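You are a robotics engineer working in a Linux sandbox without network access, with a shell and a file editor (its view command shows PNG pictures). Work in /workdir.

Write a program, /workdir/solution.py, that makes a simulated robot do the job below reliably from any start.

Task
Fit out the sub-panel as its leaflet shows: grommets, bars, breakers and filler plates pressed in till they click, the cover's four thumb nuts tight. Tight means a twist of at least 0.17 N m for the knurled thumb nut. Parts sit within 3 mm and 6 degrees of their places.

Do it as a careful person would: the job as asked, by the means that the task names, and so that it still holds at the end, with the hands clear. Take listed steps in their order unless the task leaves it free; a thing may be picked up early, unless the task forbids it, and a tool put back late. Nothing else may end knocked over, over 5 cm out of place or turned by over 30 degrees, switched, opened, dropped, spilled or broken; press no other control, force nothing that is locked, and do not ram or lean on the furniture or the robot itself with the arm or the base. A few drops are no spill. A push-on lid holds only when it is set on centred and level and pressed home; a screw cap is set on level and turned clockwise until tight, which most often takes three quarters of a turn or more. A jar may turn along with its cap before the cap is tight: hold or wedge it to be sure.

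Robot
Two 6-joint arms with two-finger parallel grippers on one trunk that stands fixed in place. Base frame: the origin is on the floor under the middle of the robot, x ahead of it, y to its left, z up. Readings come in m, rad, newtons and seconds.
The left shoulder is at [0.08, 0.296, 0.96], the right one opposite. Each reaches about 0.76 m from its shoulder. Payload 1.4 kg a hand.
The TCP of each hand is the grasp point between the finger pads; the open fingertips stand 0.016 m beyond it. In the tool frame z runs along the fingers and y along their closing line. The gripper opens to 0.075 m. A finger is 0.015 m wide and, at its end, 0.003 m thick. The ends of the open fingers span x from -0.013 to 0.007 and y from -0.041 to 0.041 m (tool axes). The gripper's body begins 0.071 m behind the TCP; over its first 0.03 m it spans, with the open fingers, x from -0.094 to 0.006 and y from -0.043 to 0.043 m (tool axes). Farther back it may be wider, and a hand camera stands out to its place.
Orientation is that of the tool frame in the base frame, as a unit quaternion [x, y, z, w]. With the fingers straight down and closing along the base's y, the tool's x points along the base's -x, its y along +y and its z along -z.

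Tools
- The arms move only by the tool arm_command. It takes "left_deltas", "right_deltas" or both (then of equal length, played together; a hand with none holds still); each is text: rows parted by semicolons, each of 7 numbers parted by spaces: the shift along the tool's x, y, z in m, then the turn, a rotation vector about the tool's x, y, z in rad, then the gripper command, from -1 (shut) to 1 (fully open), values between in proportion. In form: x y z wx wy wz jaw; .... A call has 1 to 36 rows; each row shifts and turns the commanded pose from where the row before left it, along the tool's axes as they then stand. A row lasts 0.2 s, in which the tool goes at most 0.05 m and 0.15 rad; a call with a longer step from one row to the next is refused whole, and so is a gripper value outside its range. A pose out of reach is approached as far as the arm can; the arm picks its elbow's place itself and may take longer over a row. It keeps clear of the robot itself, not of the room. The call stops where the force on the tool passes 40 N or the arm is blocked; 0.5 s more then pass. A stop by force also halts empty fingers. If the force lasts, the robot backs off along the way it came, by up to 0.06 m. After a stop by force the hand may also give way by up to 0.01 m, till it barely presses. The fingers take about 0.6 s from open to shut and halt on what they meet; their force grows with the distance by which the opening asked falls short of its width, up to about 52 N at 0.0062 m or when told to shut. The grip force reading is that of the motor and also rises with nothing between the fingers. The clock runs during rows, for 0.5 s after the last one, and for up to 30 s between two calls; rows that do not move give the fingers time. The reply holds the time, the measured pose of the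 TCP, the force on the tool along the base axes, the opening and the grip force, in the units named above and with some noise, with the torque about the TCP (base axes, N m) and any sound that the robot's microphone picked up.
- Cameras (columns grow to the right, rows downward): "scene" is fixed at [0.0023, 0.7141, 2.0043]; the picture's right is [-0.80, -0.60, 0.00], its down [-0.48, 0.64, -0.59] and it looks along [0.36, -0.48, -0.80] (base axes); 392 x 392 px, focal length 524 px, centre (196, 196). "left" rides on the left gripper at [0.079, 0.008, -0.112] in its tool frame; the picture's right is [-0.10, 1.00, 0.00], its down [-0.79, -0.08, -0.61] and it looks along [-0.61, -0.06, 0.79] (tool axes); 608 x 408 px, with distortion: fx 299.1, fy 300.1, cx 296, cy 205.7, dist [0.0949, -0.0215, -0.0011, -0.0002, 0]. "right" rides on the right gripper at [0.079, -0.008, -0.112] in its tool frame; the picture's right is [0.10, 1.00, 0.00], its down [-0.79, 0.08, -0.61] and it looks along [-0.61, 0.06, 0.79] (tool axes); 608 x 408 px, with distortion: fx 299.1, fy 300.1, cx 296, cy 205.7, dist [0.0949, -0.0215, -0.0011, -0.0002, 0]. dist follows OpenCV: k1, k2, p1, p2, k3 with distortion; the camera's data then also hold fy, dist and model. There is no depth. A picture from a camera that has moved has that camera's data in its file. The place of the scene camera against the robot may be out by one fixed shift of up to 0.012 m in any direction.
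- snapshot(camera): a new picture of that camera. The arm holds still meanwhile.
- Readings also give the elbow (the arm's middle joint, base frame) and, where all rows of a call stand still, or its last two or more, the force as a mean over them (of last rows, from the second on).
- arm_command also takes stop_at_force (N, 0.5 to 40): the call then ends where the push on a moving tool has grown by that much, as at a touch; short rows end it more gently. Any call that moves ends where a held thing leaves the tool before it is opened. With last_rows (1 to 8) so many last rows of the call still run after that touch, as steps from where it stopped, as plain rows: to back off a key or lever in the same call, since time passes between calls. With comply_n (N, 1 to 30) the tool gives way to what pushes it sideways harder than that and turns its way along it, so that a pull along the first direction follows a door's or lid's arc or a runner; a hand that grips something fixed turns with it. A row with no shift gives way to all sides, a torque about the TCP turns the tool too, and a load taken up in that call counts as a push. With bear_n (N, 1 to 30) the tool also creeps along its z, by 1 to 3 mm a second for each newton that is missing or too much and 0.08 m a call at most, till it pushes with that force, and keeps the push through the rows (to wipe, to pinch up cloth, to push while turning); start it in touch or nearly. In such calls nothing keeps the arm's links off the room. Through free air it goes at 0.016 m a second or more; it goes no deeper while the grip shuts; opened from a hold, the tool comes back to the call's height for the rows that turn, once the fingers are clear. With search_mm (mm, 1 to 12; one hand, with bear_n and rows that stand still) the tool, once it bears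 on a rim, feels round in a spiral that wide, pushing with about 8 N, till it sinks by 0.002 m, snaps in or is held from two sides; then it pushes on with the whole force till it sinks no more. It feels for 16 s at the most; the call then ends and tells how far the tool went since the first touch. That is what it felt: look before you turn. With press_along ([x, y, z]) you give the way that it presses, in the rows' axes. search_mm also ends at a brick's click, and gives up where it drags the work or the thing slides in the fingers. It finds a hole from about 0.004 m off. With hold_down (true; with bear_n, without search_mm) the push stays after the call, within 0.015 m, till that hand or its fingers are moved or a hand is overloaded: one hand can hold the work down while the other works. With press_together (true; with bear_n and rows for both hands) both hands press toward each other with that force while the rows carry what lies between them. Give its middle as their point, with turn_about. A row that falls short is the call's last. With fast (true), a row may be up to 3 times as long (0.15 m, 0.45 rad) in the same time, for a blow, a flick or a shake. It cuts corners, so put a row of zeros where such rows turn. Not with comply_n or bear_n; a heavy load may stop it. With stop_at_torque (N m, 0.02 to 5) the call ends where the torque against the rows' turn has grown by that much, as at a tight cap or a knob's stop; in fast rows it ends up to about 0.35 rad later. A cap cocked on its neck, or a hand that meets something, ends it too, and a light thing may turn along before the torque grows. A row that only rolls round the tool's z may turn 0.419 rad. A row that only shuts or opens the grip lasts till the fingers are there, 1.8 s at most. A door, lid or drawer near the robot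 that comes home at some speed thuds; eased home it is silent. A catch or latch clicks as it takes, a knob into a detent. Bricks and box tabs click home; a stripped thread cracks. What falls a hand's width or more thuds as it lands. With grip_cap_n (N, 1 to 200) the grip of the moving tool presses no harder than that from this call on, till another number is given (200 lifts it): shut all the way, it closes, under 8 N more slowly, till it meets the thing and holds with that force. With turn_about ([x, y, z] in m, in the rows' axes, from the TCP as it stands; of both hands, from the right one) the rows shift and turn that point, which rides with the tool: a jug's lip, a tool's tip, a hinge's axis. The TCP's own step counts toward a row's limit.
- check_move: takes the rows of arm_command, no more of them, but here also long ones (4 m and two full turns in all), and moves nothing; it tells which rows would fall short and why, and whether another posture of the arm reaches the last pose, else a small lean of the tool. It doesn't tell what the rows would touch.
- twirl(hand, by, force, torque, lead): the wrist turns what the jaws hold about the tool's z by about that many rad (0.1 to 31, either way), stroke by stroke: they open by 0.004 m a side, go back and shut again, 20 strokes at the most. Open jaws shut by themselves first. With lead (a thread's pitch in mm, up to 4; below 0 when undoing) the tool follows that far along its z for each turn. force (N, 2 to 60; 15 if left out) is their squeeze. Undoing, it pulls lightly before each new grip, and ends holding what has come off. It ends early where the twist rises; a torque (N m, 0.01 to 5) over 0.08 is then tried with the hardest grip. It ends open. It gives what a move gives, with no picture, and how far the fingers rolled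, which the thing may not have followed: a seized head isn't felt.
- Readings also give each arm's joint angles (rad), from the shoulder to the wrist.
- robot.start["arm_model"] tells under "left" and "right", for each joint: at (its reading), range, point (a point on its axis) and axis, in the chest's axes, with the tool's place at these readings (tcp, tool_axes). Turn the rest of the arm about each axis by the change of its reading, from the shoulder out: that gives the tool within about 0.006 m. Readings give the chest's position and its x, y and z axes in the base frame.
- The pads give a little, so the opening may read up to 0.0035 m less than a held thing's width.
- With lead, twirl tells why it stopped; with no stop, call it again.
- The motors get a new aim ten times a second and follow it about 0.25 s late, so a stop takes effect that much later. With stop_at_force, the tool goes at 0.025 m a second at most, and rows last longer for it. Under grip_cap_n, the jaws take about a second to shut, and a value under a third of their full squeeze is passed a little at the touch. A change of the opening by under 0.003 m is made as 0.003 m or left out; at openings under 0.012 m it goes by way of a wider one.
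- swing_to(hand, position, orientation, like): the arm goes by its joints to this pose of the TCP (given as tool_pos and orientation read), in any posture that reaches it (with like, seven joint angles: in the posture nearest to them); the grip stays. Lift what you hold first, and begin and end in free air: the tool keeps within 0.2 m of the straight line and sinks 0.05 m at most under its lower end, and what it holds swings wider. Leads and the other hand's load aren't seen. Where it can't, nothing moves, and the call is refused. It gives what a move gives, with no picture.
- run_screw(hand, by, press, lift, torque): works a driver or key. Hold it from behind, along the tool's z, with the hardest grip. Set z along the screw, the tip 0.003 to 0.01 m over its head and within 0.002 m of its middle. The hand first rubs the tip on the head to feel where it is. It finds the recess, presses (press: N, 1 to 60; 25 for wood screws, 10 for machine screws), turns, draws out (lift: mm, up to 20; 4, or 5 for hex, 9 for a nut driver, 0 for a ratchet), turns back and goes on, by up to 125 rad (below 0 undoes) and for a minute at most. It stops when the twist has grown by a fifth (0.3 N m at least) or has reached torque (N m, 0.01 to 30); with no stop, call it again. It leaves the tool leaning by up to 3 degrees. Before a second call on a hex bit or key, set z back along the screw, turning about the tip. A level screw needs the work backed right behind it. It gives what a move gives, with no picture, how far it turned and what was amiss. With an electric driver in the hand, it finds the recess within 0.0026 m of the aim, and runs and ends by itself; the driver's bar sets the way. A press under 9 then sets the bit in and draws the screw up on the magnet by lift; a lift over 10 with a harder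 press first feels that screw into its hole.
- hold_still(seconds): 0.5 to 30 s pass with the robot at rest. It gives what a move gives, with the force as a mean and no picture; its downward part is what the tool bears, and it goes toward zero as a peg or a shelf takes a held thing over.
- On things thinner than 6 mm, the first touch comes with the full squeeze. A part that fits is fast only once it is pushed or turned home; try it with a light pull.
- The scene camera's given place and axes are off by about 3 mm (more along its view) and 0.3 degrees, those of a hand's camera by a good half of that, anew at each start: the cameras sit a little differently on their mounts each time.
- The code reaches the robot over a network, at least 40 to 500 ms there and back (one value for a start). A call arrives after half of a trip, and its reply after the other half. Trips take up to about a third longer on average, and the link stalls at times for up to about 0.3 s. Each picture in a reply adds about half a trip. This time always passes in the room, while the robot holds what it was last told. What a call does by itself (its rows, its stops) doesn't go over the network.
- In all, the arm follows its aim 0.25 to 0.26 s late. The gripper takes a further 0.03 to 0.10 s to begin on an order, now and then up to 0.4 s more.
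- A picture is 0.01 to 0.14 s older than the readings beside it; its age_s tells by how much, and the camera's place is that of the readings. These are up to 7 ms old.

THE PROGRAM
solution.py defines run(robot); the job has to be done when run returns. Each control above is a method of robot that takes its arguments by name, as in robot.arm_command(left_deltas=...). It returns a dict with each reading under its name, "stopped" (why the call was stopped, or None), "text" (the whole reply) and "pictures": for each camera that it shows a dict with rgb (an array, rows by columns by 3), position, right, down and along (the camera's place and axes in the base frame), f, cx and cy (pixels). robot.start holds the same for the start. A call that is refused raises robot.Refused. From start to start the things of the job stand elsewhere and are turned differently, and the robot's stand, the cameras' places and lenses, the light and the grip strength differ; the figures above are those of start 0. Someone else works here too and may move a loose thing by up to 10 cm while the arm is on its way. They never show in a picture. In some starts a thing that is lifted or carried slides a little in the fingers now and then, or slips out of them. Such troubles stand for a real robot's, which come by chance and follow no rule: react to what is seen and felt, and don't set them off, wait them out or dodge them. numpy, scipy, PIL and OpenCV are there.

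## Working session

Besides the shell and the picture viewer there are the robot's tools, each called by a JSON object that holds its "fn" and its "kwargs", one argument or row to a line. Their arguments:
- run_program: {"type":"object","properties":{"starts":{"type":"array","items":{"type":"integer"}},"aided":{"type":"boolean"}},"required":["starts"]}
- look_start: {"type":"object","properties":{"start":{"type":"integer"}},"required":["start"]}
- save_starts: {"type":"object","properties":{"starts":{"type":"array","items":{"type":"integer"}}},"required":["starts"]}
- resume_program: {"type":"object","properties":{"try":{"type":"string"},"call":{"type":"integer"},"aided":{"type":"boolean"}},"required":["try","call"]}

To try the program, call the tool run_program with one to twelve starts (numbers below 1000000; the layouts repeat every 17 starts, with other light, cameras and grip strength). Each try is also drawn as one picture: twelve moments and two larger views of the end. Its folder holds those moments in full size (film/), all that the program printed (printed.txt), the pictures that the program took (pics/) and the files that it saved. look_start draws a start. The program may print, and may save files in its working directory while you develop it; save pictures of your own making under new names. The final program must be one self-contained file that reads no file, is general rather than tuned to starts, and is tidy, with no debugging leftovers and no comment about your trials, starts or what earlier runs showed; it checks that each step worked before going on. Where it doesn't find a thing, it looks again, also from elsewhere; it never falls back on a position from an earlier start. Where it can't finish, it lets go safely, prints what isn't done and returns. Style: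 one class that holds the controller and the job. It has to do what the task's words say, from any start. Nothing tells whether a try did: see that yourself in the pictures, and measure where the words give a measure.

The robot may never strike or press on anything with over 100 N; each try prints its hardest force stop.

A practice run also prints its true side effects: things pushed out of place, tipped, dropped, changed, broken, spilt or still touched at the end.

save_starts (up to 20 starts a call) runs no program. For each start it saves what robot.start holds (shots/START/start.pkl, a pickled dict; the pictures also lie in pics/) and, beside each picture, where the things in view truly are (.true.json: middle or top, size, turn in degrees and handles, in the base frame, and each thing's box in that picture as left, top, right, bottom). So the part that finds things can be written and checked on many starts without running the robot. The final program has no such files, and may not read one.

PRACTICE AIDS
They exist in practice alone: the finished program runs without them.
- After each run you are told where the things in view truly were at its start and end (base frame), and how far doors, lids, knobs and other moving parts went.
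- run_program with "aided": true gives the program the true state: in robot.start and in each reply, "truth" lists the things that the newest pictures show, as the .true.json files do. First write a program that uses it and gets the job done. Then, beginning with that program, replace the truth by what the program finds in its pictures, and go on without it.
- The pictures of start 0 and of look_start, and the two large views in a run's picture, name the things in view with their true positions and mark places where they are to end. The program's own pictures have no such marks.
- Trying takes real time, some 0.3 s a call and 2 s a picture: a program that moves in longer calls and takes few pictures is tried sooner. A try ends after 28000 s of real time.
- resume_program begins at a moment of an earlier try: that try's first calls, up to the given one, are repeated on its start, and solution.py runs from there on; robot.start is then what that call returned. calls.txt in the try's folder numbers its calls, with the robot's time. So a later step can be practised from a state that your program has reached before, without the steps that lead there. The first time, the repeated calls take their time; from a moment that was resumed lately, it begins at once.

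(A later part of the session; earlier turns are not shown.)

```bash
cd /workdir; cat src/c_models.py src/d_parts.py src/e_job.py
```

```text
# ---------------------------------------------------------------- the things of the job

TABLE_Z = 0.74
PANEL_HEIGHT = 22
PITCH, SLOT_Y, SLOT_Z = 26.23, 17.8, 10
HOLES = [(-75, 81), (0, 81), (75, 81)]
SEAT_X, SEAT_Y = 65, -64.1
STUDS = [(-147.2, -87.35), (147.2, 87.35), (147.2, -87.35), (-147.2, 87.35)]
RIM = 61.6


def ridge(axis, at, width, span, **options):
    """A rib or rail of the slots, at a place along an axis."""
    pts = [(at + s * half, t, z) for s in (-1, 1) for t in span for half, z in ((width / 2, SLOT_Z), (width / 2, 14.7), (0.9, 16.3))]
    return solid('black', np.array(pts)[:, [axis, 1 - axis, Z]], step=6, **options)


def panel_shape():
    """x runs to the right, y to the back, z up from the panel's floor."""
    solids = [box('steel', 330, 210, (-3.2, 0), step=8), box('board', 360, 236, (-PANEL_HEIGHT, -3.2), step=8),
              box('black', 271.6, (-22.6, 58.8), (0, SLOT_Z), step=5)]
    for s, paint in ((-1, 'white'), (1, 'green')):
        solids += [box('steel', (s * 162.5, s * 165), 210, (0, RIM), step=6), box('steel', 330, (s * 102.5, s * 105), (0, RIM), step=6),
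                   ridge(Y, SLOT_Y + s * 36.6, 6, (-133, 133)),
                   box(paint, (s * SEAT_X - 50, s * SEAT_X + 50), (SEAT_Y - 13.1, SEAT_Y + 13.1), (0, 7.8), top=0.9, step=4)]
    for x, y in STUDS:
        solids += [box('steel', np.sign(x) * np.array([132.3, 165]), np.sign(y) * np.array([72.4, 105]), (RIM - 1.9, RIM), step=3),
                   rod('metal', (x, y), 5, (RIM, RIM + 18.1), sides=12)]
    solids += [rod('hole', at, 22.2, (0, 0.1), sides=24) for at in HOLES]
    solids += [ridge(X, k * PITCH, 5.3, (SLOT_Y - 36, SLOT_Y + 36), edges=abs(k) == 5) for k in range(-5, 6)]
    for x in np.arange(-4.5, 5) * PITCH:
        solids.append(box('copper', (x - 6, x + 6), (25, 46.9), (SLOT_Z, SLOT_Z + 0.1), step=3))
    return shape(solids)


def finger_solids(side):
    """One finger in the tool's frame, with its pad on y = 0; rows are x, z and its inner and outer y."""
    pieces = [[(-5.7, 15, 0, 2.2), (6.6, 15, 0, 2.2), (7.9, -14, 0, 6.6), (-27, -14, 0, 6.6)],
              [(7.9, -14, 0, 6.6), (-27, -14, 0, 6.6), (8, -55, 2.9, 23.5), (-50, -55, 0, 23.5), (-46, -35, 0, 14)],
              [(8.5, -55, 2, 24), (-76, -46, 0, 24), (-60, -42, 0, 21), (9, -68, 2, 24), (-97, -68, 0, 24), (-97, -60, 0, 24)],
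              [(-5.7, 15, 0, 2.2), (-27, -14, 0, 6.6), (-32.6, -14, 0, 7.5), (-46, -35, 0, 14), (-52, -35, 0, 14)]]
    return [solid('hand', [(x, side * y, z) for x, z, *ys in rows for y in ys], step=2, edges=i < 2)
            for i, rows in enumerate(pieces)]


PANEL = panel_shape()
FINGERS = {side: shape(finger_solids(side)) for side in (-1, 1)}
PALM = shape([box('hand', (-94, 9), 92, (-101, -57), edges=False), rod('hand', (-44, 0), 58, (-165, -101), edges=False)])
TABLE = shape([box('wood', 2000, 2000, (-20, 0), edges=False)])
TRUNK = shape([box('hand', (-200, 161), 810, (793, 858)), box('hand', (-200, 110), 810, (0, 880)),
               *(rod('hand', (60, y), 146, (800, 1020), sides=8) for y in (-300, 300))])
BACKDROP = shape([box('board', 1200, (205, 500), (-20, 300), edges=False)])
CLUTTER = shape([box('board', 1200, (-250, 205), (-20, 60), edges=False)])
PANEL_DOTS = speckles(PANEL, 1600)
PANEL_DOTS = PANEL_DOTS[(PANEL_DOTS[:, 5] > 0.5) | (PANEL_DOTS[:, 4] < -0.5)]
PANEL_DOTS[np.isin(PANEL_DOTS[:, 6], COLOURS), 7] *= 40

# The hand as an obstacle and as points to keep clear; the farther from the fingertips, the more room a point needs.
CAMERA = put(about(Y, -0.657), grid((-14, 14), (-23, 23), (-14, 14))) + (88, 0, -124)
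WRIST = shape([box('hand', (-95, 8), 89, (-101, -68)), PALM.solids[1], box('hand', (-80, -8), 80, (-200, -150)),
               solid('hand', CAMERA), box('hand', (-20, 85), 30, (-146, -120))])
BULK = shape([box('hand', (-112, 24), 130, (-245, -50), edges=False)])
LIMBS = {1: shape([box('hand', 84, 84, (-42, 300), edges=False)]),
         2: shape([box('hand', (-92, 36), 76, (-36, 70), edges=False), box('hand', (-92, -24), 72, (70, 275), edges=False)]),
         3: shape([box('hand', 70, 76, (-35, 75), edges=False)])}
LIMB_POINTS = {2: np.array([(-0.058, 0, z) for z in (0.02, 0.08, 0.14, 0.2, 0.26)]), 3: np.array([(0, 0, 0), (0, 0, 0.04)])}
PAD = np.array([0, 0, 0.010])
FINGER_POINTS = np.vstack([shell(FINGERS[1].solids[::3], 0.004), shell(FINGERS[1].solids[1:3], 0.012)])
HAND_POINTS = np.vstack([FINGER_POINTS, FINGER_POINTS * (1, -1, 1), shell(WRIST.solids, 0.022), CAMERA / 1000])
HAND_SPREAD = np.outer(np.repeat([0.5, -0.5, 0], [len(FINGER_POINTS)] * 2 + [len(HAND_POINTS) - 2 * len(FINGER_POINTS)]), (0, 1, 0))
FINGER_TIPS, TIPS_SPREAD = (a[HAND_POINTS[:, Z] > -0.015] for a in (HAND_POINTS, HAND_SPREAD))
PAD_POINTS = np.array([(x, 0, z) for z in np.arange(15, -15, -1.5) for x in np.arange(6.6, -5.8 + (z - 15) * 0.73, -1.5)]) / 1000
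BULK_POINTS = np.array([(-0.044, 0, z) for z in (-0.11, -0.165, -0.2)])
HAND_DOUBT = 0.035 * np.maximum(norm(HAND_POINTS - PAD) - 0.015, 0)


def hand_shapes(width, T=np.eye(4), body=WRIST):
    gap = (width if width > 0.001 else -0.0015) / 2
    return [(FINGERS[side], T @ frame((0, side * gap, 0))) for side in (-1, 1)] + [(body, T)]


def hand_room(things, tools, widths):
    """The room between a list of (shape, pose) and the hand, at each of its poses and openings."""
    widths, room = np.broadcast_to(widths, len(tools)), np.zeros(len(tools))
    for some in np.array_split(np.arange(len(tools)), len(tools) // 120 + 1):
        pts = put(tools[some], HAND_POINTS + np.multiply.outer(widths[some], HAND_SPREAD))
        room[some] = (gaps(things, pts, 0.028) - HAND_DOUBT).min(-1)
    return room


def breaker_shape(paint, poles):
    more = PITCH * (poles - 1)
    toggle = [(x * (9 + more / 2 - a), y * (4.5 - b) - 2.5, z) for x, y in grid((-1, 1), (-1, 1))
              for a, b, z in ((0, 0.5, 64.7), (0.5, 0, 64.7), (0, 0.5, 74.5), (0.5, 0, 74.5), (0.5, 0.5, 75))]
    solids = [box('black', 24.3 + more, 74, (8.7, 50)), box('black', 24.3 + more, 45.6, (50, 64.7)),
              solid(paint, toggle, step=2), box(paint, 21.4 + more, (8.7, 20.8), (64.7, 64.8), step=2)]
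    for x in (np.arange(poles) - (poles - 1) / 2) * PITCH:
        solids += [box('black', (x - 9.95, x + 9.95), 66.8, (0, 8.7), foot=2),
                   rod('brass', (x, -30.8), 8.4, (50, 51), sides=12),
                   box('metal', (x - 5.6, x + 5.6), (-37.2, -37), (29.9, 42.1))]
    return shape(solids)


def bar_shape(paint):
    solids = [box(paint, 90, 16.2, (0, 10), step=2), box('metal', 85.3, 10.6, (10, 21.7), step=2)]
    for x in (np.arange(8) - 3.5) * 10.43:
        solids += [rod('black', (x, 16), 4.9, (-5.4, 5.4), Y, 8), rod('metal', (x, 0), 6, (21.7, 22), sides=8, edges=False)]
    return shape(solids)


def grommet_shape():
    return shape([rod('white', (0, 0), (18, 21.1), (0, 1.9), sides=24), rod('white', (0, 0), 21.1, (1.9, 9), sides=24),
                  rod('white', (0, 0), 27, (9, 21), sides=32), rod('black', (0, 0), 13.6, (21, 21.1))])


def nut_shape():
    return shape([rod('metal', (0, 0), 14.7, (0, 5)), rod('metal', (0, 0), 24, (5, 15), sides=32),
                  rod('black', (0, 0), 6.6, (15, 15.1))])


def filler_shape():
    return shape([box('black', 24.2, 47.6, (0, 7), foot=1.7, step=2), box('black', 25, 54, (7, 9), step=2),
                  box('black', 11, 28.8, (9, 19), top=0.8, step=2)])


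def cover_shape():
    sheet, print_ = (0, 1.5), (1.5, 1.6)
    solids = [box('steel', x, y, sheet, step=5) for x, y in ((330, (-105, -6.6)), (330, (42.8, 105)),
                                                             ((-165, -132.1), (-6.6, 42.8)), ((132.1, 165), (-6.6, 42.8)))]
    solids += [box('black', 68.3, (-36.6, -23.1), (1.5, 22), top=1.8), box('yellow', 150.1, (66.4, 82.4), print_, step=4),
               box('white', 200.7, (-90.3, -54.2), print_, step=4)]
    return shape(solids + [rod('wood', at, 8.9, print_, sides=12) for at in STUDS])


def lit(dots, pose):
    """The dots that can show when a part rests thus; the shaded sides of light things tell little."""
    up = dots[:, 3:6] @ pose[Z, :3]
    weight = np.where((up > 0.5) | ~np.isin(dots[:, 6], [PAINT['white'], PAINT['metal']]), 1, 0.3)
    return np.c_[dots[:, :7], dots[:, 7] * weight][up > -0.5]


def kind(name, model, count, turns, ways, falls):
    """turns: how many yaws look alike (0: all); ways, falls: turns in degrees to how it is laid out and how it may land."""
    corners = np.vstack([s.pts for s in model.solids])
    middle = (model.low + model.high) / 2
    radius = norm((corners - middle)[:, :2]).max()
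    dots, few = speckles(model, 60 + 5000 * radius), speckles(model, 1600 * radius)
    poses = [frame(turn=np.radians([*turn, 0])) @ frame(-middle) for turn in [(0, 0)] + ways + falls]
    rests = [NS(pose=lifted(T, -put(T, corners)[:, Z].min()), dots=lit(dots, T), few=lit(few, T), odds=1 if i <= len(ways) else 0.85,
                key=lit(dots[np.isin(dots[:, 6], COLOURS)][::4], T), turns=turns if i <= len(ways) or T[Z, Z] < -0.99 else 1)
             for i, T in enumerate(poses)]
    return NS(name=name, model=model, count=count, turns=turns, rests=rests[:1 + len(ways)], landings=rests, middle=middle,
              radius=radius, few=few, skin=shell(model.solids, radius / 7), step=max(0.007, radius / 10))


ON_SIDES, ON_EDGES, UPSIDE_DOWN = [(0, 90), (0, -90)], [(90, 0), (-90, 0)], [(180, 0)]
KINDS = {k.name: k for k in (
    kind('cover', cover_shape(), 1, 1, [], []),
    kind('30 A breaker', breaker_shape('green', 2), 1, 1, ON_SIDES, ON_EDGES + [(133, 0), (-133, 0), (-154, 0)]),
    kind('20 A breaker', breaker_shape('red', 1), 3, 1, ON_SIDES, ON_EDGES),
    kind('15 A breaker', breaker_shape('blue', 1), 3, 1, ON_SIDES, ON_EDGES),
    kind('neutral bar', bar_shape('white'), 1, 2, ON_EDGES, UPSIDE_DOWN),
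    kind('ground bar', bar_shape('green'), 1, 2, ON_EDGES, UPSIDE_DOWN),
    kind('filler plate', filler_shape(), 2, 2, [], UPSIDE_DOWN + [(0, 90), (0, 125)]),
    kind('grommet', grommet_shape(), 3, 0, [], UPSIDE_DOWN + [(90, 0)]),
    kind('thumb nut', nut_shape(), 4, 0, [], UPSIDE_DOWN + [(90, 0)]))}
FAMILIES = [[kind for name, kind in KINDS.items() if name.endswith(ends)]
            for ends in ('cover', 'breaker', ('bar', 'plate'), ('grommet', 'nut'))]


def sites_of(name):
    """Boxes whose faces the pads can take, each with its closing axis. A part is seated only by the first."""
    if name.endswith('breaker'):
        more = PITCH * name.startswith('30')
        toggle = 18 + more, (-7.5, 2.5), (64.7, 75)
        return [(X, *toggle), (Y, *toggle), (Y, 24.3 + more, 45.6, (50, 64.7)), (X, 24.3 + more, 74, (8.7, 50)),
                *((Z, 19.9 + more, span, (0, top)) for span, top in (((23, 33), 50), ((-33, -23), 50), ((6, 22), 64.7), ((-22, -9), 64.7)))]
    if name.endswith('bar'):
        return [(Y, span, 10.6, (10, 21.7)) for span in (14, (20, 40))] + [(Z, span, 10.6, (0, 22)) for span in (16, (22, 42))]
    return {'cover': [(Y, span, (-36.6, -23.1), (1.5, 22)) for span in (18, (14, 33), (-33, -14))],
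            'filler plate': [(X, 11, 14, (9, 19)), (X, 25, 30, (0, 9)), (Y, 16, 54, (0, 9)), (Z, 25, (17, 27), (0, 9))],
            'grommet': [(Y, 4, 27, (9, 21))], 'thumb nut': [(Y, 4, 24, (5, 15))]}[name]


@lru_cache
def grips_of(name, every=False):
    """For each site and each way to come at it, the tool's pose on the part that holds best, or every one that holds."""
    kind, rows = KINDS[name], []
    part = [(kind.model, np.eye(4))]
    for i, (axis, *spans) in enumerate(sites_of(name)):
        site = box('hand', *spans, edges=False)
        middle, half = (site.low + site.high) / 2, (site.high - site.low) / 2
        width, plane = 2 * half[axis], np.arange(3) != axis
        shifts = grid(*[np.linspace(-1, 1, 9) * (half[k] + 0.003) if k != axis else [0] for k in range(3)])
        closing = {X: about(Z, QUARTER), Y: np.eye(4), Z: about(X, QUARTER)}[axis]
        for angle, flip in grid(np.radians(np.arange(0, 360, 6 if i in (0, 1, 2) else 12)), (0, np.pi) if kind.turns == 1 or i else (0,)):
            tools = frame(middle + shifts) @ closing @ about(Y, angle) @ about(Z, flip) @ frame(-PAD)
            pads, way = put(tools, PAD_POINTS) - middle, tools[0, :3, Z]
            touch = (np.abs(pads) < half + 3e-4)[..., plane].all(-1)
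            hold = np.sqrt(np.minimum(touch.sum(1) / (60 if kind.turns else 10), 1)) - 12 * norm(shifts)
            low, high = (kind.model.low, kind.model.high) if i else (site.low, site.high)
            beyond = (pads + middle > high - 0.0015) & (way > 0.4) | (pads + middle < low + 0.0015) & (way < -0.4)
            hold[beyond[..., plane if i else [Z]].any((1, 2))] = 0
            able = np.flatnonzero(hold > 0.3)
            room = gaps(part, put(tools[able], FINGER_TIPS + (width + 0.008) * TIPS_SPREAD)).min(-1)
            hold = np.minimum(hold[able] + 0.15, 1) * np.interp(room, (0.0013, 0.0035), (0.7, 1), left=0) + 0.01 * hold[able]
            for k in np.flatnonzero(hold > 0.3)[::2] if every else np.argsort(-hold)[:int(hold.any())]:
                if hold[k] > 0.1 and gaps(part, put(tools[able[k]], HAND_POINTS + (width + 0.01) * HAND_SPREAD)).min() > 0.0013:
                    rows.append((tools[able[k]], width, 0.0, hold[k], i == 0 and way[Z] < -0.45, 100 * i + 10 * flip + angle))
    return NS(**dict(zip(('tool', 'width', 'extra', 'worth', 'seats', 'way'), map(np.array, zip(*rows)))))


def subset(grips, which):
    return NS(**{key: np.asarray(value)[which] for key, value in vars(grips).items()})


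def spins(kind):
    """The turns that leave a part looking the same."""
    return about(Z, np.linspace(0, 2 * np.pi, kind.turns or 36, endpoint=False))


# A bar serves as a stick when it is held by its +x end; in the stick's frame, as in the tool's, z runs to the tip.
STICK = about(Y, QUARTER)


def pushing_poses(points, height):
    """Poses at which the tip of a thing with these points pushes along x at the origin, and how well its front suits."""
    yaw, pitch, roll = np.radians(grid(np.arange(0, 360, 90), np.arange(-60, 61, 10), np.arange(-60, 61, 5))).T
    poses = np.concatenate([about(Z, yaw + np.radians(more)) @ about(X, roll) @ about(Y, np.pi + pitch) for more in (0, -7, 7)])
    P = put(poses, points[points[:, Z] > points[:, Z].max() - 0.031])
    above = P[..., Z] - P[..., Z].min(1, keepdims=True)
    lead, foot = (np.where(above < band, P[..., X], -9) for band in (height - 0.006, 0.003))
    front = lead > lead.max(1, keepdims=True) - 0.0015
    left, right = np.where(front, P[..., Y], -9).max(1), np.where(front, P[..., Y], 9).min(1)
    able = (left - right > 0.007) & (lead.max(1) - foot.max(1) < 0.005)
    shifts = [np.c_[-lead.max(1), (left - right - 0.007) * side / 2 - (left + right) / 2, 0.0065 - P[..., Z].min(1)] for side in (0, -0.7, 0.7)]
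    suits = np.outer((1, 0.6, 0.6), np.minimum(left - right, 0.018)[able] / 0.018)
    return np.concatenate([(frame(shift) @ poses)[able] for shift in shifts]), suits.ravel()


def task(name, place, *at):
    return NS(kind=KINDS[name], place=place, seat=frame(np.array(at) / 1000))


def slot(number):
    return (number - 5.5) * PITCH, SLOT_Y


LEAFLET = [*(task('grommet', f'hole {i + 1}', *at, -8.7) for i, at in enumerate(HOLES)),
           task('neutral bar', 'the white seat', -SEAT_X, SEAT_Y, 2.5), task('ground bar', 'the green seat', SEAT_X, SEAT_Y, 2.5),
           task('30 A breaker', 'slots 1 and 2', *slot(1.5), SLOT_Z),
           *(task('20 A breaker', f'slot {n}', *slot(n), SLOT_Z) for n in (3, 5, 6)),
           *(task('15 A breaker', f'slot {n}', *slot(n), SLOT_Z) for n in (4, 7, 8)),
           task('cover', 'the studs', 0, 0, RIM),
           *(task('thumb nut', f'stud {i + 1}', *at, RIM + 1.5) for i, at in enumerate(STUDS)),
           *(task('filler plate', f'slot {n}', *slot(n), RIM - 6) for n in (9, 10))]


def overlap(a, b):
    """Whether two parts would take up the same room."""
    near = norm(a.pose[:3, 3] - b.pose[:3, 3]) < 2 * (a.kind.radius + b.kind.radius)
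    return near and any((gaps([(other.kind.model, other.pose)], put(one.pose, one.kind.few[:, :3])) < 0.001).mean() > 0.2
                        for one, other in ((a, b), (b, a)))
# ---------------------------------------------------------------- the controller and the job

# An arm's reading errors: its base (shift, turn), its joints' zeros, its camera's mount (shift, turn).
ERROR_MEAN = np.r_[0, 0, 0, 0, -0.016, 0, 0, 0.01, 0.015, -0.017, np.zeros(8)]
ERROR_SPREAD = np.r_[[0.002] * 3, 0.006, 0.008, 0.003, 0.015, 0.012, 0.015, 0.05, 0.04, 0.04, [0.002] * 3, [0.004] * 3]
BACKLASH = 0.0022
SPRINGS = np.array([80, 80, 80, 10, 10, 10])
STICTION = np.array([3.3, 13.5, 4.5, 5, 5.5, 4]) / 1000
FLEX = 0.075
TIGHT = 0.26
SWAY = 3.5
FULL_OPENING = 0.075
SURVEY = [(0, 0.16, 1.0, 0), (0, 0.3, 1.02, 10), (5, 0.36, 1.04, 25), (-20, 0.34, 1.04, 25), (-22, 0.2, 1.0, 3)]
NUDGES = 0.0013 * np.array([(0, 0), (1, 0), (-1, 0), (0, 1), (0, -1), (2, 1), (-2, -1), (-2, 1), (2, -1)])
ATTITUDES = Rotation.random(700, random_state=0).as_rotvec()


class Setback(Exception):
    """A step did not go as planned."""


class NoWay(Setback):
    """No part is known that could be brought to its seat."""


class NoRoom(Setback):
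    """No clear way leads to a posture; the arm has not moved."""


class Job:
    def __init__(self, robot):
        self.robot, self.reading = robot, robot.start
        self.hands = [self.new_hand(name, side) for name, side in (('left', 1), ('right', -1))]
        self.panel, self.sightings, self.parts, self.bounds, self.area, self.meetings = None, [], [], [], None, None
        self.clicked, self.random, self.mishaps, self.lost = False, np.random.default_rng(0), 0, None
        self.doubts, self.failures = [], []

    # ------------------------------------------------------------ readings and calibration

    def new_hand(self, name, side):
        arm = arm_geometry(self.reading['arm_model'][name], np.array([0, 0, 0.96]))
        hand = NS(name=name, side=side, arm=arm, errors=ERROR_MEAN.copy(), play=0.0, q=None, jaw=1.0, held=None,
                  grip=None, wood=None, astray=False, bias=np.zeros(6), strain=np.zeros(6), mount_fits=[])
        self.read(hand)
        hand.aim = hand.q.copy()
        hand.mount = inv(forward(arm, hand.q)) @ develop(self.reading['pictures'][name]).read
        return hand

    def read(self, hand):
        """The joints' readings are coarse: sharpen them with the reading of the tool's pose."""
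        r, arm = {key[len(hand.name) + 1:]: v for key, v in self.reading.items() if key.startswith(hand.name)}, hand.arm
        q = (np.array(r['joint angles'])[JOINTS] - arm.zero) * arm.sign
        back = inv(forward(arm, q))
        weight = 1 / np.repeat([1.2e-4, 1e-3], 3)
        J = twist(back @ forward(arm, q + 1e-4 * np.eye(6))).T * 1e4 * weight[:, None]
        miss = twist(back @ frame(r['tool_pos'], Rotation.from_quat(r['orientation']).as_rotvec())) * weight
        q += np.linalg.solve(J.T @ J + np.eye(6) / 4e-4 ** 2, J.T @ miss)
        if hand.q is not None:
            hand.play = np.clip(hand.play + hand.q[0] - q[0], -BACKLASH, BACKLASH)
        hand.q, hand.width, hand.force, hand.moment = q, r['width'], np.array(r['force']), np.array(r['moment'])

    @staticmethod
    def base_of(hand, errors):
        return hand.arm.shifts[0] @ untwist(errors[:6]) @ inv(hand.arm.shifts[0])

    def tool(self, hand, q=None, play=None, errors=None):
        """Where the tool truly is at these readings."""
        q, errors = hand.q - hand.strain if q is None else q, hand.errors if errors is None else errors
        play = np.multiply.outer(hand.play if play is None else play, np.eye(6)[0])
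        return self.base_of(hand, errors) @ forward(hand.arm, q + errors[6:12] + sag(hand.arm, q) + play)

    def joints(self, hand, T):
        """The readings at which the tool truly is at T."""
        q = inverse(hand.arm, inv(self.base_of(hand, hand.errors)) @ T)
        return q - hand.errors[6:12] - sag(hand.arm, q)

    def other(self, hand):
        return self.hands[hand is self.hands[0]]

    @staticmethod
    def limbs(hand, q=None):
        frames = link_frames(hand.arm, hand.q if q is None else q)
        return [(model, frames[joint]) for joint, model in LIMBS.items()]

    def arm_shapes(self, hand, q=None):
        return self.limbs(hand, q) + hand_shapes(hand.width, self.tool(hand, q))

    def camera_mount(self, hand, errors=None):
        return hand.mount @ untwist((hand.errors if errors is None else errors)[12:])

    def view_of(self, hand, picture):
        view = develop(picture)
        view.hand, view.play, view.width = hand, hand.play, hand.width
        view.q = inverse(hand.arm, view.read @ inv(hand.mount)) - hand.strain
        back = inv(self.locate(view).pose)
        robot = [(model, back @ T) for model, T in self.limbs(hand) + self.arm_shapes(self.other(hand)) + [(TRUNK, np.eye(4))]]
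        robot += hand_shapes(hand.width, inv(self.camera_mount(hand)), PALM)
        hit = cast([(TABLE, back @ frame((0, 0, TABLE_Z)))] + robot, rays_at(view, coarse_pixels(view)))
        blocked = (hit.thing > 0).reshape(-1, len(range(0, view.size[0], COARSE))).astype(np.uint8)
        view.whole = view.valid
        view.valid = view.whole & (cv2.dilate(cv2.resize(blocked, view.size), np.ones((9, 9))) == 0)
        return view

    def locate(self, view):
        view.pose = self.tool(view.hand, view.q, view.play) @ self.camera_mount(view.hand)
        return view

    def sight_panel(self, view, found):
        """Keep a fit of the panel for the calibration; a little is allowed for what the arm's model lacks."""
        loose = np.linalg.inv(found.info + stiffness(1, 1)) + np.linalg.inv(stiffness(4e-4, 0.0015))
        self.sightings.append(NS(hand=view.hand, q=view.q, play=view.play, back=inv(found.T),
                                 root=np.linalg.cholesky(np.linalg.inv(loose)).T))

    def calibrate(self):
        """Fit the panel's place and both arms' reading errors to all sightings of the panel."""
        stacks = [[np.array([getattr(s, key) for s in self.sightings if s.hand is hand])
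                   for key in ('q', 'play', 'back', 'root')] for hand in self.hands]

        def place(x):
            return frame((x[0], x[1], TABLE_Z + PANEL_HEIGHT / 1000), (0, 0, x[2]))

        def misses(x):
            errors = x[3:].reshape(2, -1)
            out = [((errors - ERROR_MEAN) / ERROR_SPREAD).ravel()]
            for hand, e, (q, play, back, root) in zip(self.hands, errors, stacks):
                out += [m.root @ twist(m.back @ inv(self.camera_mount(hand, e))) for m in hand.mount_fits]
                if len(q):
                    seen = inv(self.tool(hand, q, play, e) @ self.camera_mount(hand, e)) @ place(x)
                    out.append(np.einsum('nij,nj->ni', root, twist(back @ seen)).ravel())
            return np.concatenate(out)

        start = np.r_[twist(self.panel)[[0, 1, 5]], self.hands[0].errors, self.hands[1].errors]
        x = settle_fit(misses, start, len(start) - 3)
        self.panel = place(x)
        self.hands[0].errors, self.hands[1].errors = x[3:].reshape(2, -1)
        self.misses = misses(x)  #dbg

    def fit_mount(self, view):
        """The open fingers in a picture tell how the camera sits on the hand."""
        hand = view.hand
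        pair = shape([solid('hand', put(T, s.pts) * 1000, step=2)
                      for model, T in hand_shapes(view.width)[:2] for s in model.solids[:2]])
        lower = NS(**{**vars(view), 'valid': view.whole & (np.arange(view.size[1]) < view.centre[1] + 90)[:, None]})
        found = fit(lower, pair, inv(hand.mount), prior=stiffness(0.02, 0.004), reaches=(5, 3, 2))
        if found and found.score > 0.4:
            loose = np.linalg.inv(found.info + stiffness(0.02, 0.004)) + np.linalg.inv(stiffness(4e-4, 0.002))
            hand.mount_fits.append(NS(back=inv(found.T), root=np.linalg.cholesky(np.linalg.inv(loose)).T))

    # ------------------------------------------------------------ finding the panel

    def spot_panel(self, view):
        """Search one view for the panel, by its colours and then by its edges."""
        view.suits = rate_paints(view)
        explain(view, [(TABLE, frame((0, 0, TABLE_Z)))])
        trials = grid(np.arange(0.25, 0.76, 0.025), np.arange(-0.4, 0.41, 0.025), np.radians(np.arange(-150, -29, 12)))
        poses = flat_poses(trials, TABLE_Z + PANEL_HEIGHT / 1000)
        gain = np.concatenate([gains(view, PANEL_DOTS, some)[0] for some in np.array_split(poses, 50)])
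        T = inv(view.pose) @ poses[gain.argmax()]
        for span, count, blur in (((0.045, 0.045, 0.21), (17, 17, 11), 2.5), ((0.008, 0.008, 0.04), (7, 7, 7), 1.5)):
            poses = T @ flat_poses(grid(*[np.linspace(-1, 1, n) for n in count]) * span, 0)
            T = poses[edge_gains(view, outline(view, PANEL, T), poses, blur).argmax()]
        found = seek(view, PANEL, T, (), stiffness(0.008, 0.035))
        return found if found and found.score > 0.52 and found.count > 400 else None
```

```bash
cd /workdir; cat src/f_motion.py src/g_find.py
```

```text
    # ------------------------------------------------------------ moving

    def hear(self, reply):
        self.reading = reply
        self.clicked |= 'snap' in reply.get('heard', '')
        for hand in self.hands:
            self.read(hand)
        odd = {k: v for k, v in self.reading.items() if not k.startswith(('left_', 'right_', 'chest', 'left joints', 'right joints', 'stops so')) and k not in ('time', 'text', 'pictures', 'truth') and v}  #dbg
        if odd: log('   reply:', odd.get('stopped', '')[:70], odd.get('heard', ''), [k for k in odd if not k.startswith(('stopped', 'heard'))] or '')  #dbg

    def command(self, hand, rows, **options):
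        text = ';'.join(' '.join(f'{v:.6f}' for v in (*row, hand.jaw)) for row in rows)
        self.hear(self.robot.arm_command(**{hand.name + '_deltas': text}, **options))
        short = [text for key, text in self.reading.items() if 'out of reach' in key]
        if self.reading['stopped'] or short:
            for each in self.hands if self.reading['stopped'] else [hand]:
                each.aim, each.astray, each.strain = each.q + each.bias, True, np.zeros(6)
            raise Setback(self.reading['stopped'] or short[0])

    def send(self, hand, aims, **options):
        """Command a list of postures, one a row unless that is too long a step."""
        aims = np.vstack([hand.aim, np.clip(aims, *(hand.arm.limits + (0.02, -0.02)).T)])
        while (rows := self.rows(hand, aims, 0.048, 0.146)).max() > 1:
            aims = np.vstack([aims[0], *(np.linspace(a, b, 2 + int(n))[1:] for a, b, n in zip(aims, aims[1:], rows))])
        for i in range(1, len(aims), 36):
            poses = forward(hand.arm, np.vstack([hand.aim, aims[i:i + 36]]))
            self.command(hand, twist(inv(poses[:-1]) @ poses[1:]), **options)
            hand.aim = aims[i:i + 36][-1]
            self.check_hold(hand)

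    @staticmethod
    def rows(hand, postures, shift, turn):
        """How many rows of this size it takes from each posture to the next."""
        poses = forward(hand.arm, postures)
        moves = twist(inv(poses[:-1]) @ poses[1:])
        return np.maximum(norm(moves[:, :3]) / shift, norm(moves[:, 3:]) / turn)

    def glide(self, hand, postures, step=0.04, **options):
        """Aim through these postures, easing in and out; after a long way, give the links time to catch up."""
        knots = np.vstack([hand.aim, postures])
        fine = np.vstack([np.linspace(a, b, 12, endpoint=False) for a, b in zip(knots, knots[1:])] + [knots[-1]])
        swing = np.abs(np.diff(fine[:, :3], axis=0)).max(1)
        rows = np.r_[0, np.cumsum(np.maximum(self.rows(hand, fine, step, min(0.13, 5 * step)), swing / 0.11) + 1e-9)]
        count = int(np.ceil(rows[-1])) + (2 if rows[-1] > 1 else 0)
        pace = np.minimum(np.minimum(np.arange(count), np.arange(count)[::-1]) + 0.7, 2.2)
        times = np.cumsum(np.r_[pace, np.zeros(min(5, int(swing.sum() / 0.1)))]) / pace.sum() * rows[-1]
        self.send(hand, np.array([np.interp(times, rows, column) for column in fine.T]).T, **options)

    def set_jaw(self, hand, width, **options):
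        hand.jaw = float(np.clip(2 * width / FULL_OPENING - 1, -1, 1))
        self.send(hand, [hand.aim], **options)

    def snapshot(self, hand):
        return self.view_of(hand, self.robot.snapshot(camera=hand.name)['pictures'][hand.name])

    def rates(self, hand, q, point=(0, 0, 0)):
        """Shift of a point of the tool, and its turn, per turn of each joint (base axes)."""
        F = link_frames(hand.arm, q)
        axes = np.array([F[j][:3, AXES[j]] for j in range(6)])
        return np.c_[np.cross(axes, put(F[6], point) - np.array([T[:3, 3] for T in F[:6]])), axes].T

    def friction(self, hand, q):
        """How far each joint's aim has to lead before it moves."""
        return STICTION * (1, 2 * norm(forward(hand.arm, q)[:2, 3] - hand.arm.links[0, :2]), 1, 1, 1, 1)

    def move(self, hand, postures, step=0.04, free=True, **options):
        """Bring the readings along these postures, allowing for the joints' friction; in free air, learn their sag."""
        knots = np.vstack([hand.q - hand.strain, postures])
        way, friction = np.tanh(np.diff(knots, axis=0) / 0.0015), self.friction(hand, knots[-1])
        hand.strain = np.zeros(6)
        self.glide(hand, knots + hand.bias + friction * np.vstack([way[:1], way]), step, **options)
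        if norm(hand.force) > 18:
            self.send(hand, [hand.q + hand.bias / 2])
            raise Setback('the hand has met something')
        if free and norm(hand.force) < 11:
            lag = hand.aim - hand.q
            hand.bias += 0.5 * (lag - friction * way[-1] - hand.bias) * (np.abs(knots[-1] - knots[-2]) > 0.0015)
            hand.bias = hand.bias.clip(lag - friction - 0.004, lag + friction + 0.004).clip(-0.035, 0.035)

    def slide(self, hand, T, step=0.012, free=True):
        """Take the tool to T in a straight line."""
        here = self.tool(hand)
        way = twist(inv(here) @ T)
        shares = np.linspace(0, 1, 2 + int(norm(way[:3]) / 0.02 + norm(way[3:]) / 0.1))[1:, None]
        self.move(hand, self.joints(hand, here @ untwist(shares * way)), step, free)

    def miss(self, hand, T, point=PAD):
        return put(self.tool(hand), point) - put(T, point)

    def correct(self, hand, T, point, spare=0.002, free=True):
        """One step toward T that leaves small errors of height and turn alone, since chasing them only adds jitter."""
        here, miss = self.tool(hand), self.miss(hand, T, point)
        turn, pivot = twist(T @ inv(here))[3:], put(here, point)
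        shift = miss.clip(-spare, spare) * UP - miss
        self.slide(hand, frame(pivot + shift, turn - turn.clip(-0.008, 0.008)) @ frame(-pivot) @ here, 0.006, free)

    def settle(self, hand, T, within=0.001, point=PAD, tries=8, spare=0.002):
        """Correct till a point of the tool is where it should be; gives how far it stays off."""
        trace = []  #dbg
        for _ in range(tries):
            miss = self.miss(hand, T, point)
            trace.append(f'{norm(miss[:2]) * 1000:.1f}/{miss[Z] * 1000:.0f}')  #dbg
            if norm(miss[:2]) < within and abs(miss[Z]) < spare:
                break
            self.correct(hand, T, point, spare / 2)
        log('   settle', *trace, (self.miss(hand, T, point) * 1000).round(1))  #dbg
        return norm(self.miss(hand, T, point))

    def press(self, hand, T, forces, point):
        """Push with these forces, one a row, at a point of the tool that is kept over its place at T."""
        q = self.joints(hand, lifted(T, self.miss(hand, T, point)[Z]))
        push = forces @ self.rates(hand, q, point)[:3] / SPRINGS
        self.send(hand, q + hand.bias + (1 + FLEX) * push + self.friction(hand, q) * np.tanh(push / 0.004))
        hand.strain = FLEX * push[-1]

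    def way_out(self, hand, T):
        """Poses on the roomiest straight way from T: where the hand first comes clear of things, and a little farther."""
        angles, lengths = np.radians(np.arange(-80, 81, 16)), np.arange(0.005, 0.1, 0.005)
        ways = np.vstack([UP, np.c_[np.sin(angles), 0 * angles, -np.cos(angles)] @ T[:3, :3].T])
        tools = frame(ways[:, None] * lengths[:, None]) @ T
        postures = self.joints(hand, tools.reshape(-1, 4, 4))
        room = self.room_along(hand, postures).clip(max=0.009)
        room = np.minimum(room, (slack(hand.arm, postures) - 0.03) / 3).reshape(len(ways), -1)
        ends = (room >= room.max(1, keepdims=True) - 0.001).argmax(1)
        merit = [np.r_[r[:end + 1], np.full(8, r[end])][:8].mean() + r[:end + 1].min() / 2 - 0.02 * lengths[end] for r, end in zip(room, ends)]
        k = np.argmax(merit + (0.03 if hand.held else 0.0008) * ways[:, Z] - 0.0008 * ways @ T[:3, Z])
        farther = ends[k] + np.cumprod(room[k, ends[k] + 1:ends[k] + 4] > room[k, ends[k]] - 0.002).sum()
        return tools[k, ends[k]], tools[k, farther]

    def raised(self, hand, T, height):
        """The posture at a height over T, or as high as the arm can go there."""
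        postures = self.joints(hand, lifted(T, np.linspace(height, 0, 9)))
        return postures[np.minimum(slack(hand.arm, postures), 0.03).argmax()]

    def withdraw(self, hand):
        if hand.astray:
            self.regain(hand)
        self.slide(hand, self.way_out(hand, self.tool(hand))[1])

    def reach(self, hand, T):
        """Bring the open fingers round a part; False if they do not get there."""
        near, far = self.way_out(hand, T)
        if norm(self.miss(hand, far)) > 0.03:
            self.travel(hand, self.joints(hand, far))
        for _ in range(2):
            self.slide(hand, near)
            if self.settle(hand, near, 0.0015) < 0.004:
                self.slide(hand, T)
                return self.settle(hand, T, 0.0013, tries=4) < 0.005
            self.regain(hand, 0.003)
        return False

    def regain(self, hand, rise=0.0):
        """After a halt the commanded pose is not known exactly: command one outright."""
        T = lifted(forward(hand.arm, hand.q + hand.bias), rise)
        if slack(hand.arm, inverse(hand.arm, T)) < 0.02:
            T = forward(hand.arm, hand.q + 0.1 * (self.home(hand) - hand.q))
        try:
            self.hear(self.robot.swing_to(hand=hand.name, position=T[:3, 3].tolist(), like=self.reading[hand.name + '_joint angles'],
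                                          orientation=Rotation.from_matrix(T[:3, :3]).as_quat().tolist()))
        except self.robot.Refused as refusal:
            log('   regain refused', refusal)  #dbg
            return
        hand.astray = bool(self.reading['stopped'])
        hand.aim = hand.q + hand.bias if hand.astray else inverse(hand.arm, T)
        log('   regain', ((hand.aim - hand.q) * 1000).round(), self.reading['stopped'])  #dbg

    @staticmethod
    def limb_room(hand, postures, things):
        frames = link_frames(hand.arm, postures)
        return gaps(things, np.concatenate([put(frames[j], pts) for j, pts in LIMB_POINTS.items()], -2), 0.07).min(-1) - 0.038

    def arm_room(self, hand, postures, things, widths):
        """The room between an arm and some things. The robot goes by its readings to keep clear of its own trunk."""
        room = np.minimum(hand_room(things, self.tool(hand, postures), widths), self.limb_room(hand, postures, things))
        return np.minimum(room, hand_room([(TRUNK, np.eye(4))], forward(hand.arm, postures + hand.bias), widths) - 0.002)

    def room_along(self, hand, postures):
        """The room that the arm and what it holds have at each posture."""
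        tools, things = self.tool(hand, postures), self.obstacles(hand.held) + self.arm_shapes(self.other(hand))
        room = self.arm_room(hand, postures, things, max(hand.width, (hand.jaw + 1) / 2 * FULL_OPENING))
        if hand.held:
            room = np.minimum(room, gaps(things, put(tools @ inv(hand.grip.tool), hand.held.kind.skin)).min(-1))
        bulk = gaps([(BULK, self.tool(self.other(hand)))], put(tools, BULK_POINTS), 0.1).min(-1) - 0.06
        return np.minimum(room, np.maximum(bulk, bulk / 10 + 0.004))

    def ways(self, hand, start, goal):
        """Lists of postures that lead from a start to a goal, the simplest first."""
        rise, home = np.array([0, -0.12, 0, 0.12, 0, 0]), self.home(hand)
        for via in ([], [np.r_[goal[0], home[1:]]], [home]):
            for a, b in ((0, 0), (1, 1), (2, 1), (1, 2), (2, 2), (3, 3), (4, 4)):
                yield [start + a * rise, *via, goal + b * rise, goal]
        for spread in np.linspace(0.1, 0.5, 40):
            shares = self.random.uniform(0, 0.6, (2, 6))
            yield [*(start, goal) + shares * (home - (start, goal)) + self.random.normal(0, spread / 2, (2, 6)), goal]

    def best_way(self, hand, start, goal):
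        """The simplest way that is clear, by how much it is so, and whether it at least touches nothing."""
        ends, best = np.minimum(self.room_along(hand, np.array([start, goal])), 0.016), NS(margin=-1)
        for count, way in enumerate(self.ways(hand, start, goal)):
            knots = np.vstack([start, np.clip(way, *(hand.arm.limits + (0.03, -0.03)).T)])
            path = between(knots, 0.03)
            need = np.min([0.13 * np.abs(path - q).max(1) + 0.8 * end - 0.001 for q, end in zip((start, goal), ends)], 0).clip(max=0.013)
            room = np.minimum(self.room_along(hand, path), (slack(hand.arm, path) + 0.1) / 5)
            if (room - need).min() > best.margin:
                best = NS(margin=(room - need).min(), postures=knots[1:][norm(np.diff(knots, axis=0)) > 0],
                          clear=bool((room - need.clip(max=0.002)).min() > -0.001))
            if best.margin > -0.0001 * max(0, count - 20):
                break
        log(f'   travel {hand.name} way {count} room {best.margin * 1000:.0f} ends', (ends * 1000).round())  #dbg
        return best

    def escape(self, hand, q):
        """Postures that wind from a tight spot up into the open: a tree of small steps grows where it is roomy, high and new."""
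        pads, steps, parents, uses = self.tool(hand, q[None]) @ frame(PAD), np.zeros((1, 6)), np.array([-1]), np.zeros(1)
        postures, rooms, scale = q[None], self.room_along(hand, q[None]), np.repeat([0.004, 0.03], 3)
        for _ in range(120):
            heights = pads[:, Z, 3] - TABLE_Z
            if ((heights > 0.14) & (rooms > 0.012)).any():
                way = [np.argmax((heights > 0.14) & (rooms > 0.012))]
                while parents[way[0]] >= 0:
                    way.insert(0, parents[way[0]])
                log(f'   escape {len(way)} of {len(pads)} room {rooms[way[1:]].min(initial=1) * 1000:.1f}')  #dbg
                return np.vstack([q, (postures[way[:-1]] + postures[way[1:]]) / 2])
            cells = np.unique(np.round(twist(pads @ inv(pads[0])) / scale / 4), axis=0, return_inverse=True)[1].ravel()
            odds = np.exp(25 * heights + 250 * rooms.clip(max=0.013)) / np.bincount(cells)[cells] / (1 + uses) ** 2
            stems = self.random.choice(len(pads), 150, p=odds / odds.sum())
            np.add.at(uses, stems, 0.2)
            tries = (0.8 * steps[stems] + self.random.normal(0, 0.8, (150, 6))).clip(-2, 2)
            tried = self.joints(hand, pads[stems] @ untwist(tries * scale) @ frame(-PAD))
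            room = np.minimum(self.room_along(hand, tried), (slack(hand.arm, tried) - 0.02) / 3)
            good = room > np.minimum(rooms[stems] - 0.0002, 0.003)
            good &= room > min(rooms[0], 0.003) - 0.0006
            pads, steps, parents, uses, postures, rooms = (np.concatenate([old, new[good]]) for old, new in zip(
                (pads, steps, parents, uses, postures, rooms), (self.tool(hand, tried) @ frame(PAD), tries, stems, 0 * room, tried, room)))
        raise NoRoom('there is no clear way')

    def travel(self, hand, goal):
        """Go to a posture by the simplest way that is clear."""
        if hand.astray:
            self.regain(hand)
        if self.room_along(hand, hand.q[None])[0] < 0.005:
            self.withdraw(hand)
        if self.room_along(hand, goal[None])[0] < -0.002:
            raise NoRoom('there is no room for the hand')
        way = self.best_way(hand, hand.q, goal)
        legs = [(way.postures, 0.04)] * way.clear
        if way.margin < -0.007 or not way.clear:
            with suppress(NoRoom):
                out, back = self.escape(hand, hand.q), self.escape(hand, goal)
                way = self.best_way(hand, out[-1], back[-1])
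                legs = [(out[1:], 0.008), (way.postures, 0.04), (back[-2::-1], 0.008)] if way.clear else legs
        if not legs:
            raise NoRoom('there is no clear way')
        for postures, step in legs:
            if len(postures):
                self.move(hand, postures, step)

    def home(self, hand):
        return self.joints(hand, aimed((0.2, 0.38 * hand.side, 1.0), 0.5 * hand.side, 0))

    def rest(self, hand):
        if np.abs(hand.q - self.home(hand)).max() > 0.1:
            self.travel(hand, self.home(hand))

    # ------------------------------------------------------------ finding the parts

    def scene(self, without=None):
        return [(TABLE, frame((0, 0, TABLE_Z))), (PANEL, self.panel)] + [
            (part.kind.model, part.pose) for part in self.parts if part is not without]

    def around(self, view, pose, without=None):
        """What may hide or border a thing at this pose, in the camera's frame."""
        back, toward = inv(view.pose), pose[:3, 3] - view.pose[:3, 3]
        things = self.scene(without)
        offsets = np.array([put(T, model.corners.mean(0)) for model, T in things]) - view.pose[:3, 3]
        reach = np.array([norm(model.high - model.low) / 2 + 0.09 for model, _ in things])
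        near = norm(np.cross(offsets, toward / norm(toward))) < reach
        return [(model, back @ T) for (model, T), keep in zip(things, near) if keep]

    @staticmethod
    def total_gain(views, dots, poses):
        total = np.zeros(len(poses))
        for view in views:
            P = put(inv(view.pose), poses[:, :3, 3])
            seen = np.flatnonzero((np.abs(pixels(view, P) - view.size / 2) < view.size / 2 + 40).all(1) & (norm(P) < 0.65))
            for some in np.array_split(seen, len(seen) * len(dots) // 100000 + 1):
                gain, area = gains(view, dots, poses[some])
                total[some] += gain - area
        return total

    def levels(self, spots):
        """The height on which a part would lie at each spot; only after a mishap can one lie on the panel."""
        if not self.mishaps:
            return np.full(spots.shape[:-1], TABLE_Z)
        heights, fixed = np.arange(0.1, 0, -0.001), [(part.kind.model, part.pose) for part in self.parts if part.fitted]
        filled = gaps(fixed + [(PANEL, self.panel)], spots[..., None, :] * (1, 1, 0) + np.outer(TABLE_Z + heights, UP)) < 0.0005
        return TABLE_Z + (filled * heights).max(-1)

    def surface(self, step, margin):
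        """Spots all over the table, a little above it."""
        spots = put(self.panel, grid(np.arange(-0.54 - margin, 0.55 + margin, step), np.arange(-0.24 - margin, 0.2 + margin, step), [0]))
        return np.c_[spots[:, :2], self.levels(spots) + 0.012]

    @staticmethod
    def misfit(views, spots):
        """How badly what is known accounts for the pictures at each spot; 0.5 where none shows it."""
        total, count = np.full(len(spots), 5e-4), np.full(len(spots), 1e-3)
        for view in views:
            P = put(inv(view.pose), spots)
            u, v = (pixels(view, P) / COARSE + 0.5).clip(0, np.array(view.depth.shape[::-1]) - 1).astype(int).T
            weight = (P[:, Z] < view.depth[v, u] + 0.003) * (P[:, Z] > 0) * (norm(P) < 0.65) / norm(P) ** 4
            total, count = total + weight * -view.known[v, u], count + weight
        return total / count

    def refine(self, views, offer):
        """Climb from a rough pose on the table to the best gain near it."""
        kind, (place, level) = offer.kind, np.split(twist(offer.pose @ inv(offer.rest.pose))[[X, Y, 5, Z]], [3])
        steps = grid((0, -0.5, 0.5), (0, -0.5, 0.5), np.array([0, -1, 1]) / kind.radius if offer.rest.turns else [0])
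        for span in (1, 1, 0.5, 0.5, 0.25):
            places = place + span * kind.step * steps
            gain = self.total_gain(views, offer.rest.dots, flat_poses(places, level[0]) @ offer.rest.pose)
            place = places[gain.argmax()]
        offer.pose, offer.merit = flat_poses(place, level[0]) @ offer.rest.pose, gain.max()

    def fit_lying(self, view, part, closely=False):
        """Fit a part that lies on something level to one view's edges."""
        prior = stiffness(0.005, (0.08, 0.08, 0.08 if part.kind.turns else 0.002), frame(part.kind.middle))
        prior += stiffness((1, 1, 0.002 if closely else 0.001), (0.005, 0.005, 9), frame(part.kind.middle) @ inv(part.pose * (1, 1, 1, 0) + np.diag((0, 0, 0, 1))))
        problem = view, part.kind.model, inv(view.pose) @ part.pose, self.around(view, part.pose, part), prior
        return seek(*problem) if closely else fit(*problem, (6, 3, 1.5))

    def recheck(self, view, part):
        """Set a lying part's pose as a close view shows it; gives how well they agree, or None if too little of it shows."""
        found = self.fit_lying(view, part)
        if found and found.score < 0.6:
            found = self.fit_lying(view, part, closely=True)
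        if not found or found.count < len(part.kind.model.marks) / 14:
            return None
        middle, shift = put(part.pose, part.kind.middle), view.pose @ found.T @ inv(part.pose)
        log(f'   recheck {part.kind.name} {found.score:.2f} {found.count}/{len(part.kind.model.marks)}', ((put(shift, middle) - middle) * 1000).round(1), (twist(shift)[3:] * 1000).round())  #dbg
        if found.score > 0.35:
            part.pose = frame(put(shift, middle)) @ about(Z, twist(shift)[5]) @ frame(-middle) @ part.pose
        return found.score

    @staticmethod
    def identify(views, part):
        """Tell by its colours whether a part is another of the same form or lies end for end; True if it was mistaken."""
        kinds = [part.kind] + [kind for kind in KINDS.values() if kind is not part.kind and np.allclose(kind.model.corners, part.kind.model.corners)]
        options = [(kind, part.pose @ about(Z, turn)) for kind in kinds for turn in (0, np.pi)[:1 + (kind.turns == 1)]]
        merits = np.array([sum(exact_gain(view, kind.model, pose) for view in views) for kind, pose in options])
        if len(options) > 1: log('   identify', part.kind.name, (merits - merits[0]).round())  #dbg
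        if merits.max() > merits[0] + 40:
            part.kind, part.pose = options[merits.argmax()]
        return merits.max() > merits[0] + 40

    def read_paints(self, view, without=None):
        view.suits = rate_paints(self.locate(view))
        explain(view, self.scene(without))
        return view

    def loose(self):
        return [part for part in self.parts if not part.fitted and not any(part is hand.held for hand in self.hands)]

    def forget(self, part):
        log('FORGET', part.kind.name, put(part.pose, part.kind.middle).round(3))  #dbg
        self.parts = [other for other in self.parts if other is not part]

    def review(self, view, target):
        """Check a part and its neighbours against a new view, unless two searches have borne them out; True if they lie as was thought."""
        same = True
        for part in self.loose():
            if gaps([(part.kind.model, part.pose)], put(target.pose, target.kind.few[:, :3]), 0.07).min() < 0.06:
                score, middle = self.recheck(view, part), put(part.pose, part.kind.middle)
                doubtful = score is not None and score < 0.3 or part is target and not score
                if doubtful and sum(norm(middle - spot) < 0.005 for spot in self.doubts) < 2:
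                    self.doubts.append(middle)
                    self.forget(part)
                    same = False
        return same

    def sharpen(self, views, part):
        """Set a lying part's pose from the edges in the nearest views; gives how well they agree with it."""
        kind, middle, seen = part.kind, put(part.pose, part.kind.middle), []
        for view in sorted(views, key=lambda view: norm(view.pose[:3, 3] - middle)):
            if len(seen) < 4 and np.abs(pixels(view, put(inv(view.pose), middle)) / view.size - 0.5).max() < 0.5 + kind.radius:
                marks = outline(view, kind.model, inv(view.pose) @ part.pose, self.around(view, part.pose, part))
                seen += [(view, marks)] * (len(marks.idx) > len(kind.model.marks) / 14)
        if not seen:
            return 0
        for span, count, blur in ((0.004 + min(kind.radius, 0.05) / 5, 9, 2), (0.002, 3, 1.2)):
            steps = np.linspace(-span, span, count)
            moves = frame(middle) @ flat_poses(grid(steps, steps, steps[::2] / kind.radius * 0.8 if part.rest.turns else [0]), 0) @ frame(-middle)
            gain = sum(edge_gains(view, marks, inv(view.pose) @ moves @ part.pose, blur) for view, marks in seen)
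            part.pose = moves[gain.argmax()] @ part.pose
        part.edge = gain.max() / len(seen)  #dbg
        middle, found = put(part.pose, kind.middle), [(0, 0, 0, 0, 1e-9)]
        for view, _ in seen:
            f = self.fit_lying(view, part)
            if f:
                shift = view.pose @ f.T @ inv(part.pose)
                found.append([*(put(shift, middle) - middle)[:2], twist(shift)[5], f.score, f.count / f.T[Z, 3] ** 2])
        found = np.array(found)
        part.scores = found[1:, 3]  #dbg
        x, y, yaw = np.average(found[:, :3], 0, found[:, 4] * found[:, 3] ** 4 + 1e-9)
        part.pose = frame(middle + (x, y, 0)) @ about(Z, yaw) @ frame(-middle) @ part.pose
        return np.average(found[:, 3], 0, found[:, 4] * found[:, 3] + 1e-9)

    def find_parts(self, views):
        """Add the parts that are not yet known. The best offer is checked ever more closely till it is taken or dropped."""
        for view in views:
            self.read_paints(view)
        spots = self.surface(0.007, 0.04)
        for family in FAMILIES:
            seeds = spots[self.misfit(views, spots) > 1, :2]
            offers = [offer for kind in family if self.missing(kind) and len(seeds) for offer in self.offers(views, kind, seeds)]
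            patience = 120 * sum(self.missing(kind) for kind in family)
            while offers and patience:
                patience -= 1
                best = offers.pop(np.argmax([offer.merit for offer in offers]))
                if best.stage == 0:
                    self.refine(views, best)
                elif best.stage == 1:
                    best.score = self.sharpen(views, best)
                    gain = max(self.total_gain(views, best.rest.dots, best.pose[None])[0], 1000 * (best.score - 0.75))
                    best.merit = gain * min(1, best.rest.odds * best.score / 0.78) ** 2
                else:
                    self.identify(views, best)
                    log('found', best.kind.name, put(best.pose, best.kind.middle).round(3), f'{best.score:.2f} {best.merit:.0f}')  #dbg
                    self.parts.append(best)
                    for view in views:
                        explain(view, [(best.kind.model, best.pose)], afresh=False)
                    offers = [offer for offer in offers if self.missing(offer.kind) and not overlap(offer, best)]
                    continue
                best.stage += 1
                twin = any(o.kind is best.kind and o.stage >= best.stage and norm(twist(inv(o.pose) @ best.pose) * (1, 1, 1, 0.03, 0.03, 0.03)) < 0.003 for o in offers)
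                if best.merit > 0 and best.score > 0.42 and not twin and not any(overlap(best, part) for part in self.parts):
                    offers.append(best)

    def missing(self, kind):
        return max(0, kind.count - sum(part.kind is kind for part in self.parts))

    def offers(self, views, kind, seeds):
        """Rough poses of a kind of part that suit the pictures better than those next to them."""
        seeds, found = np.unique(np.round(seeds / kind.step), axis=0) * kind.step, []
        footprint = grid((-1, 1), (-1, 1), [0]) * (kind.model.high - kind.model.low).min() / 4
        levels = self.levels(np.c_[seeds, 0 * seeds[:, X]][:, None] + footprint).max(1)
        for rest in kind.landings if self.mishaps else kind.rests:
            yaws = np.arange(0, 2 * np.pi / rest.turns, min(0.35, 2 * kind.step / kind.radius)) if rest.turns else np.zeros(1)
            places = np.c_[np.repeat(seeds, len(yaws), 0), np.tile(yaws, len(seeds))]
            poses = flat_poses(places, np.repeat(levels, len(yaws))) @ rest.pose
            gain = np.zeros(len(poses))
            likely = self.total_gain(views, rest.key, poses) > 0 if kind.turns == 1 else gain == 0
            gain[likely] = self.total_gain(views, rest.few, poses[likely])
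            while gain.max() > 0:
                i = gain.argmax()
                found.append(NS(kind=kind, rest=rest, pose=poses[i], merit=gain[i], stage=0, score=1, fitted=False))
                same_way = np.cos((places[:, 2] - places[i, 2]) * rest.turns) > 0.7
                gain[(norm(places[:, :2] - places[i, :2]) < 2.5 * kind.step) & same_way] = 0
        return found
```

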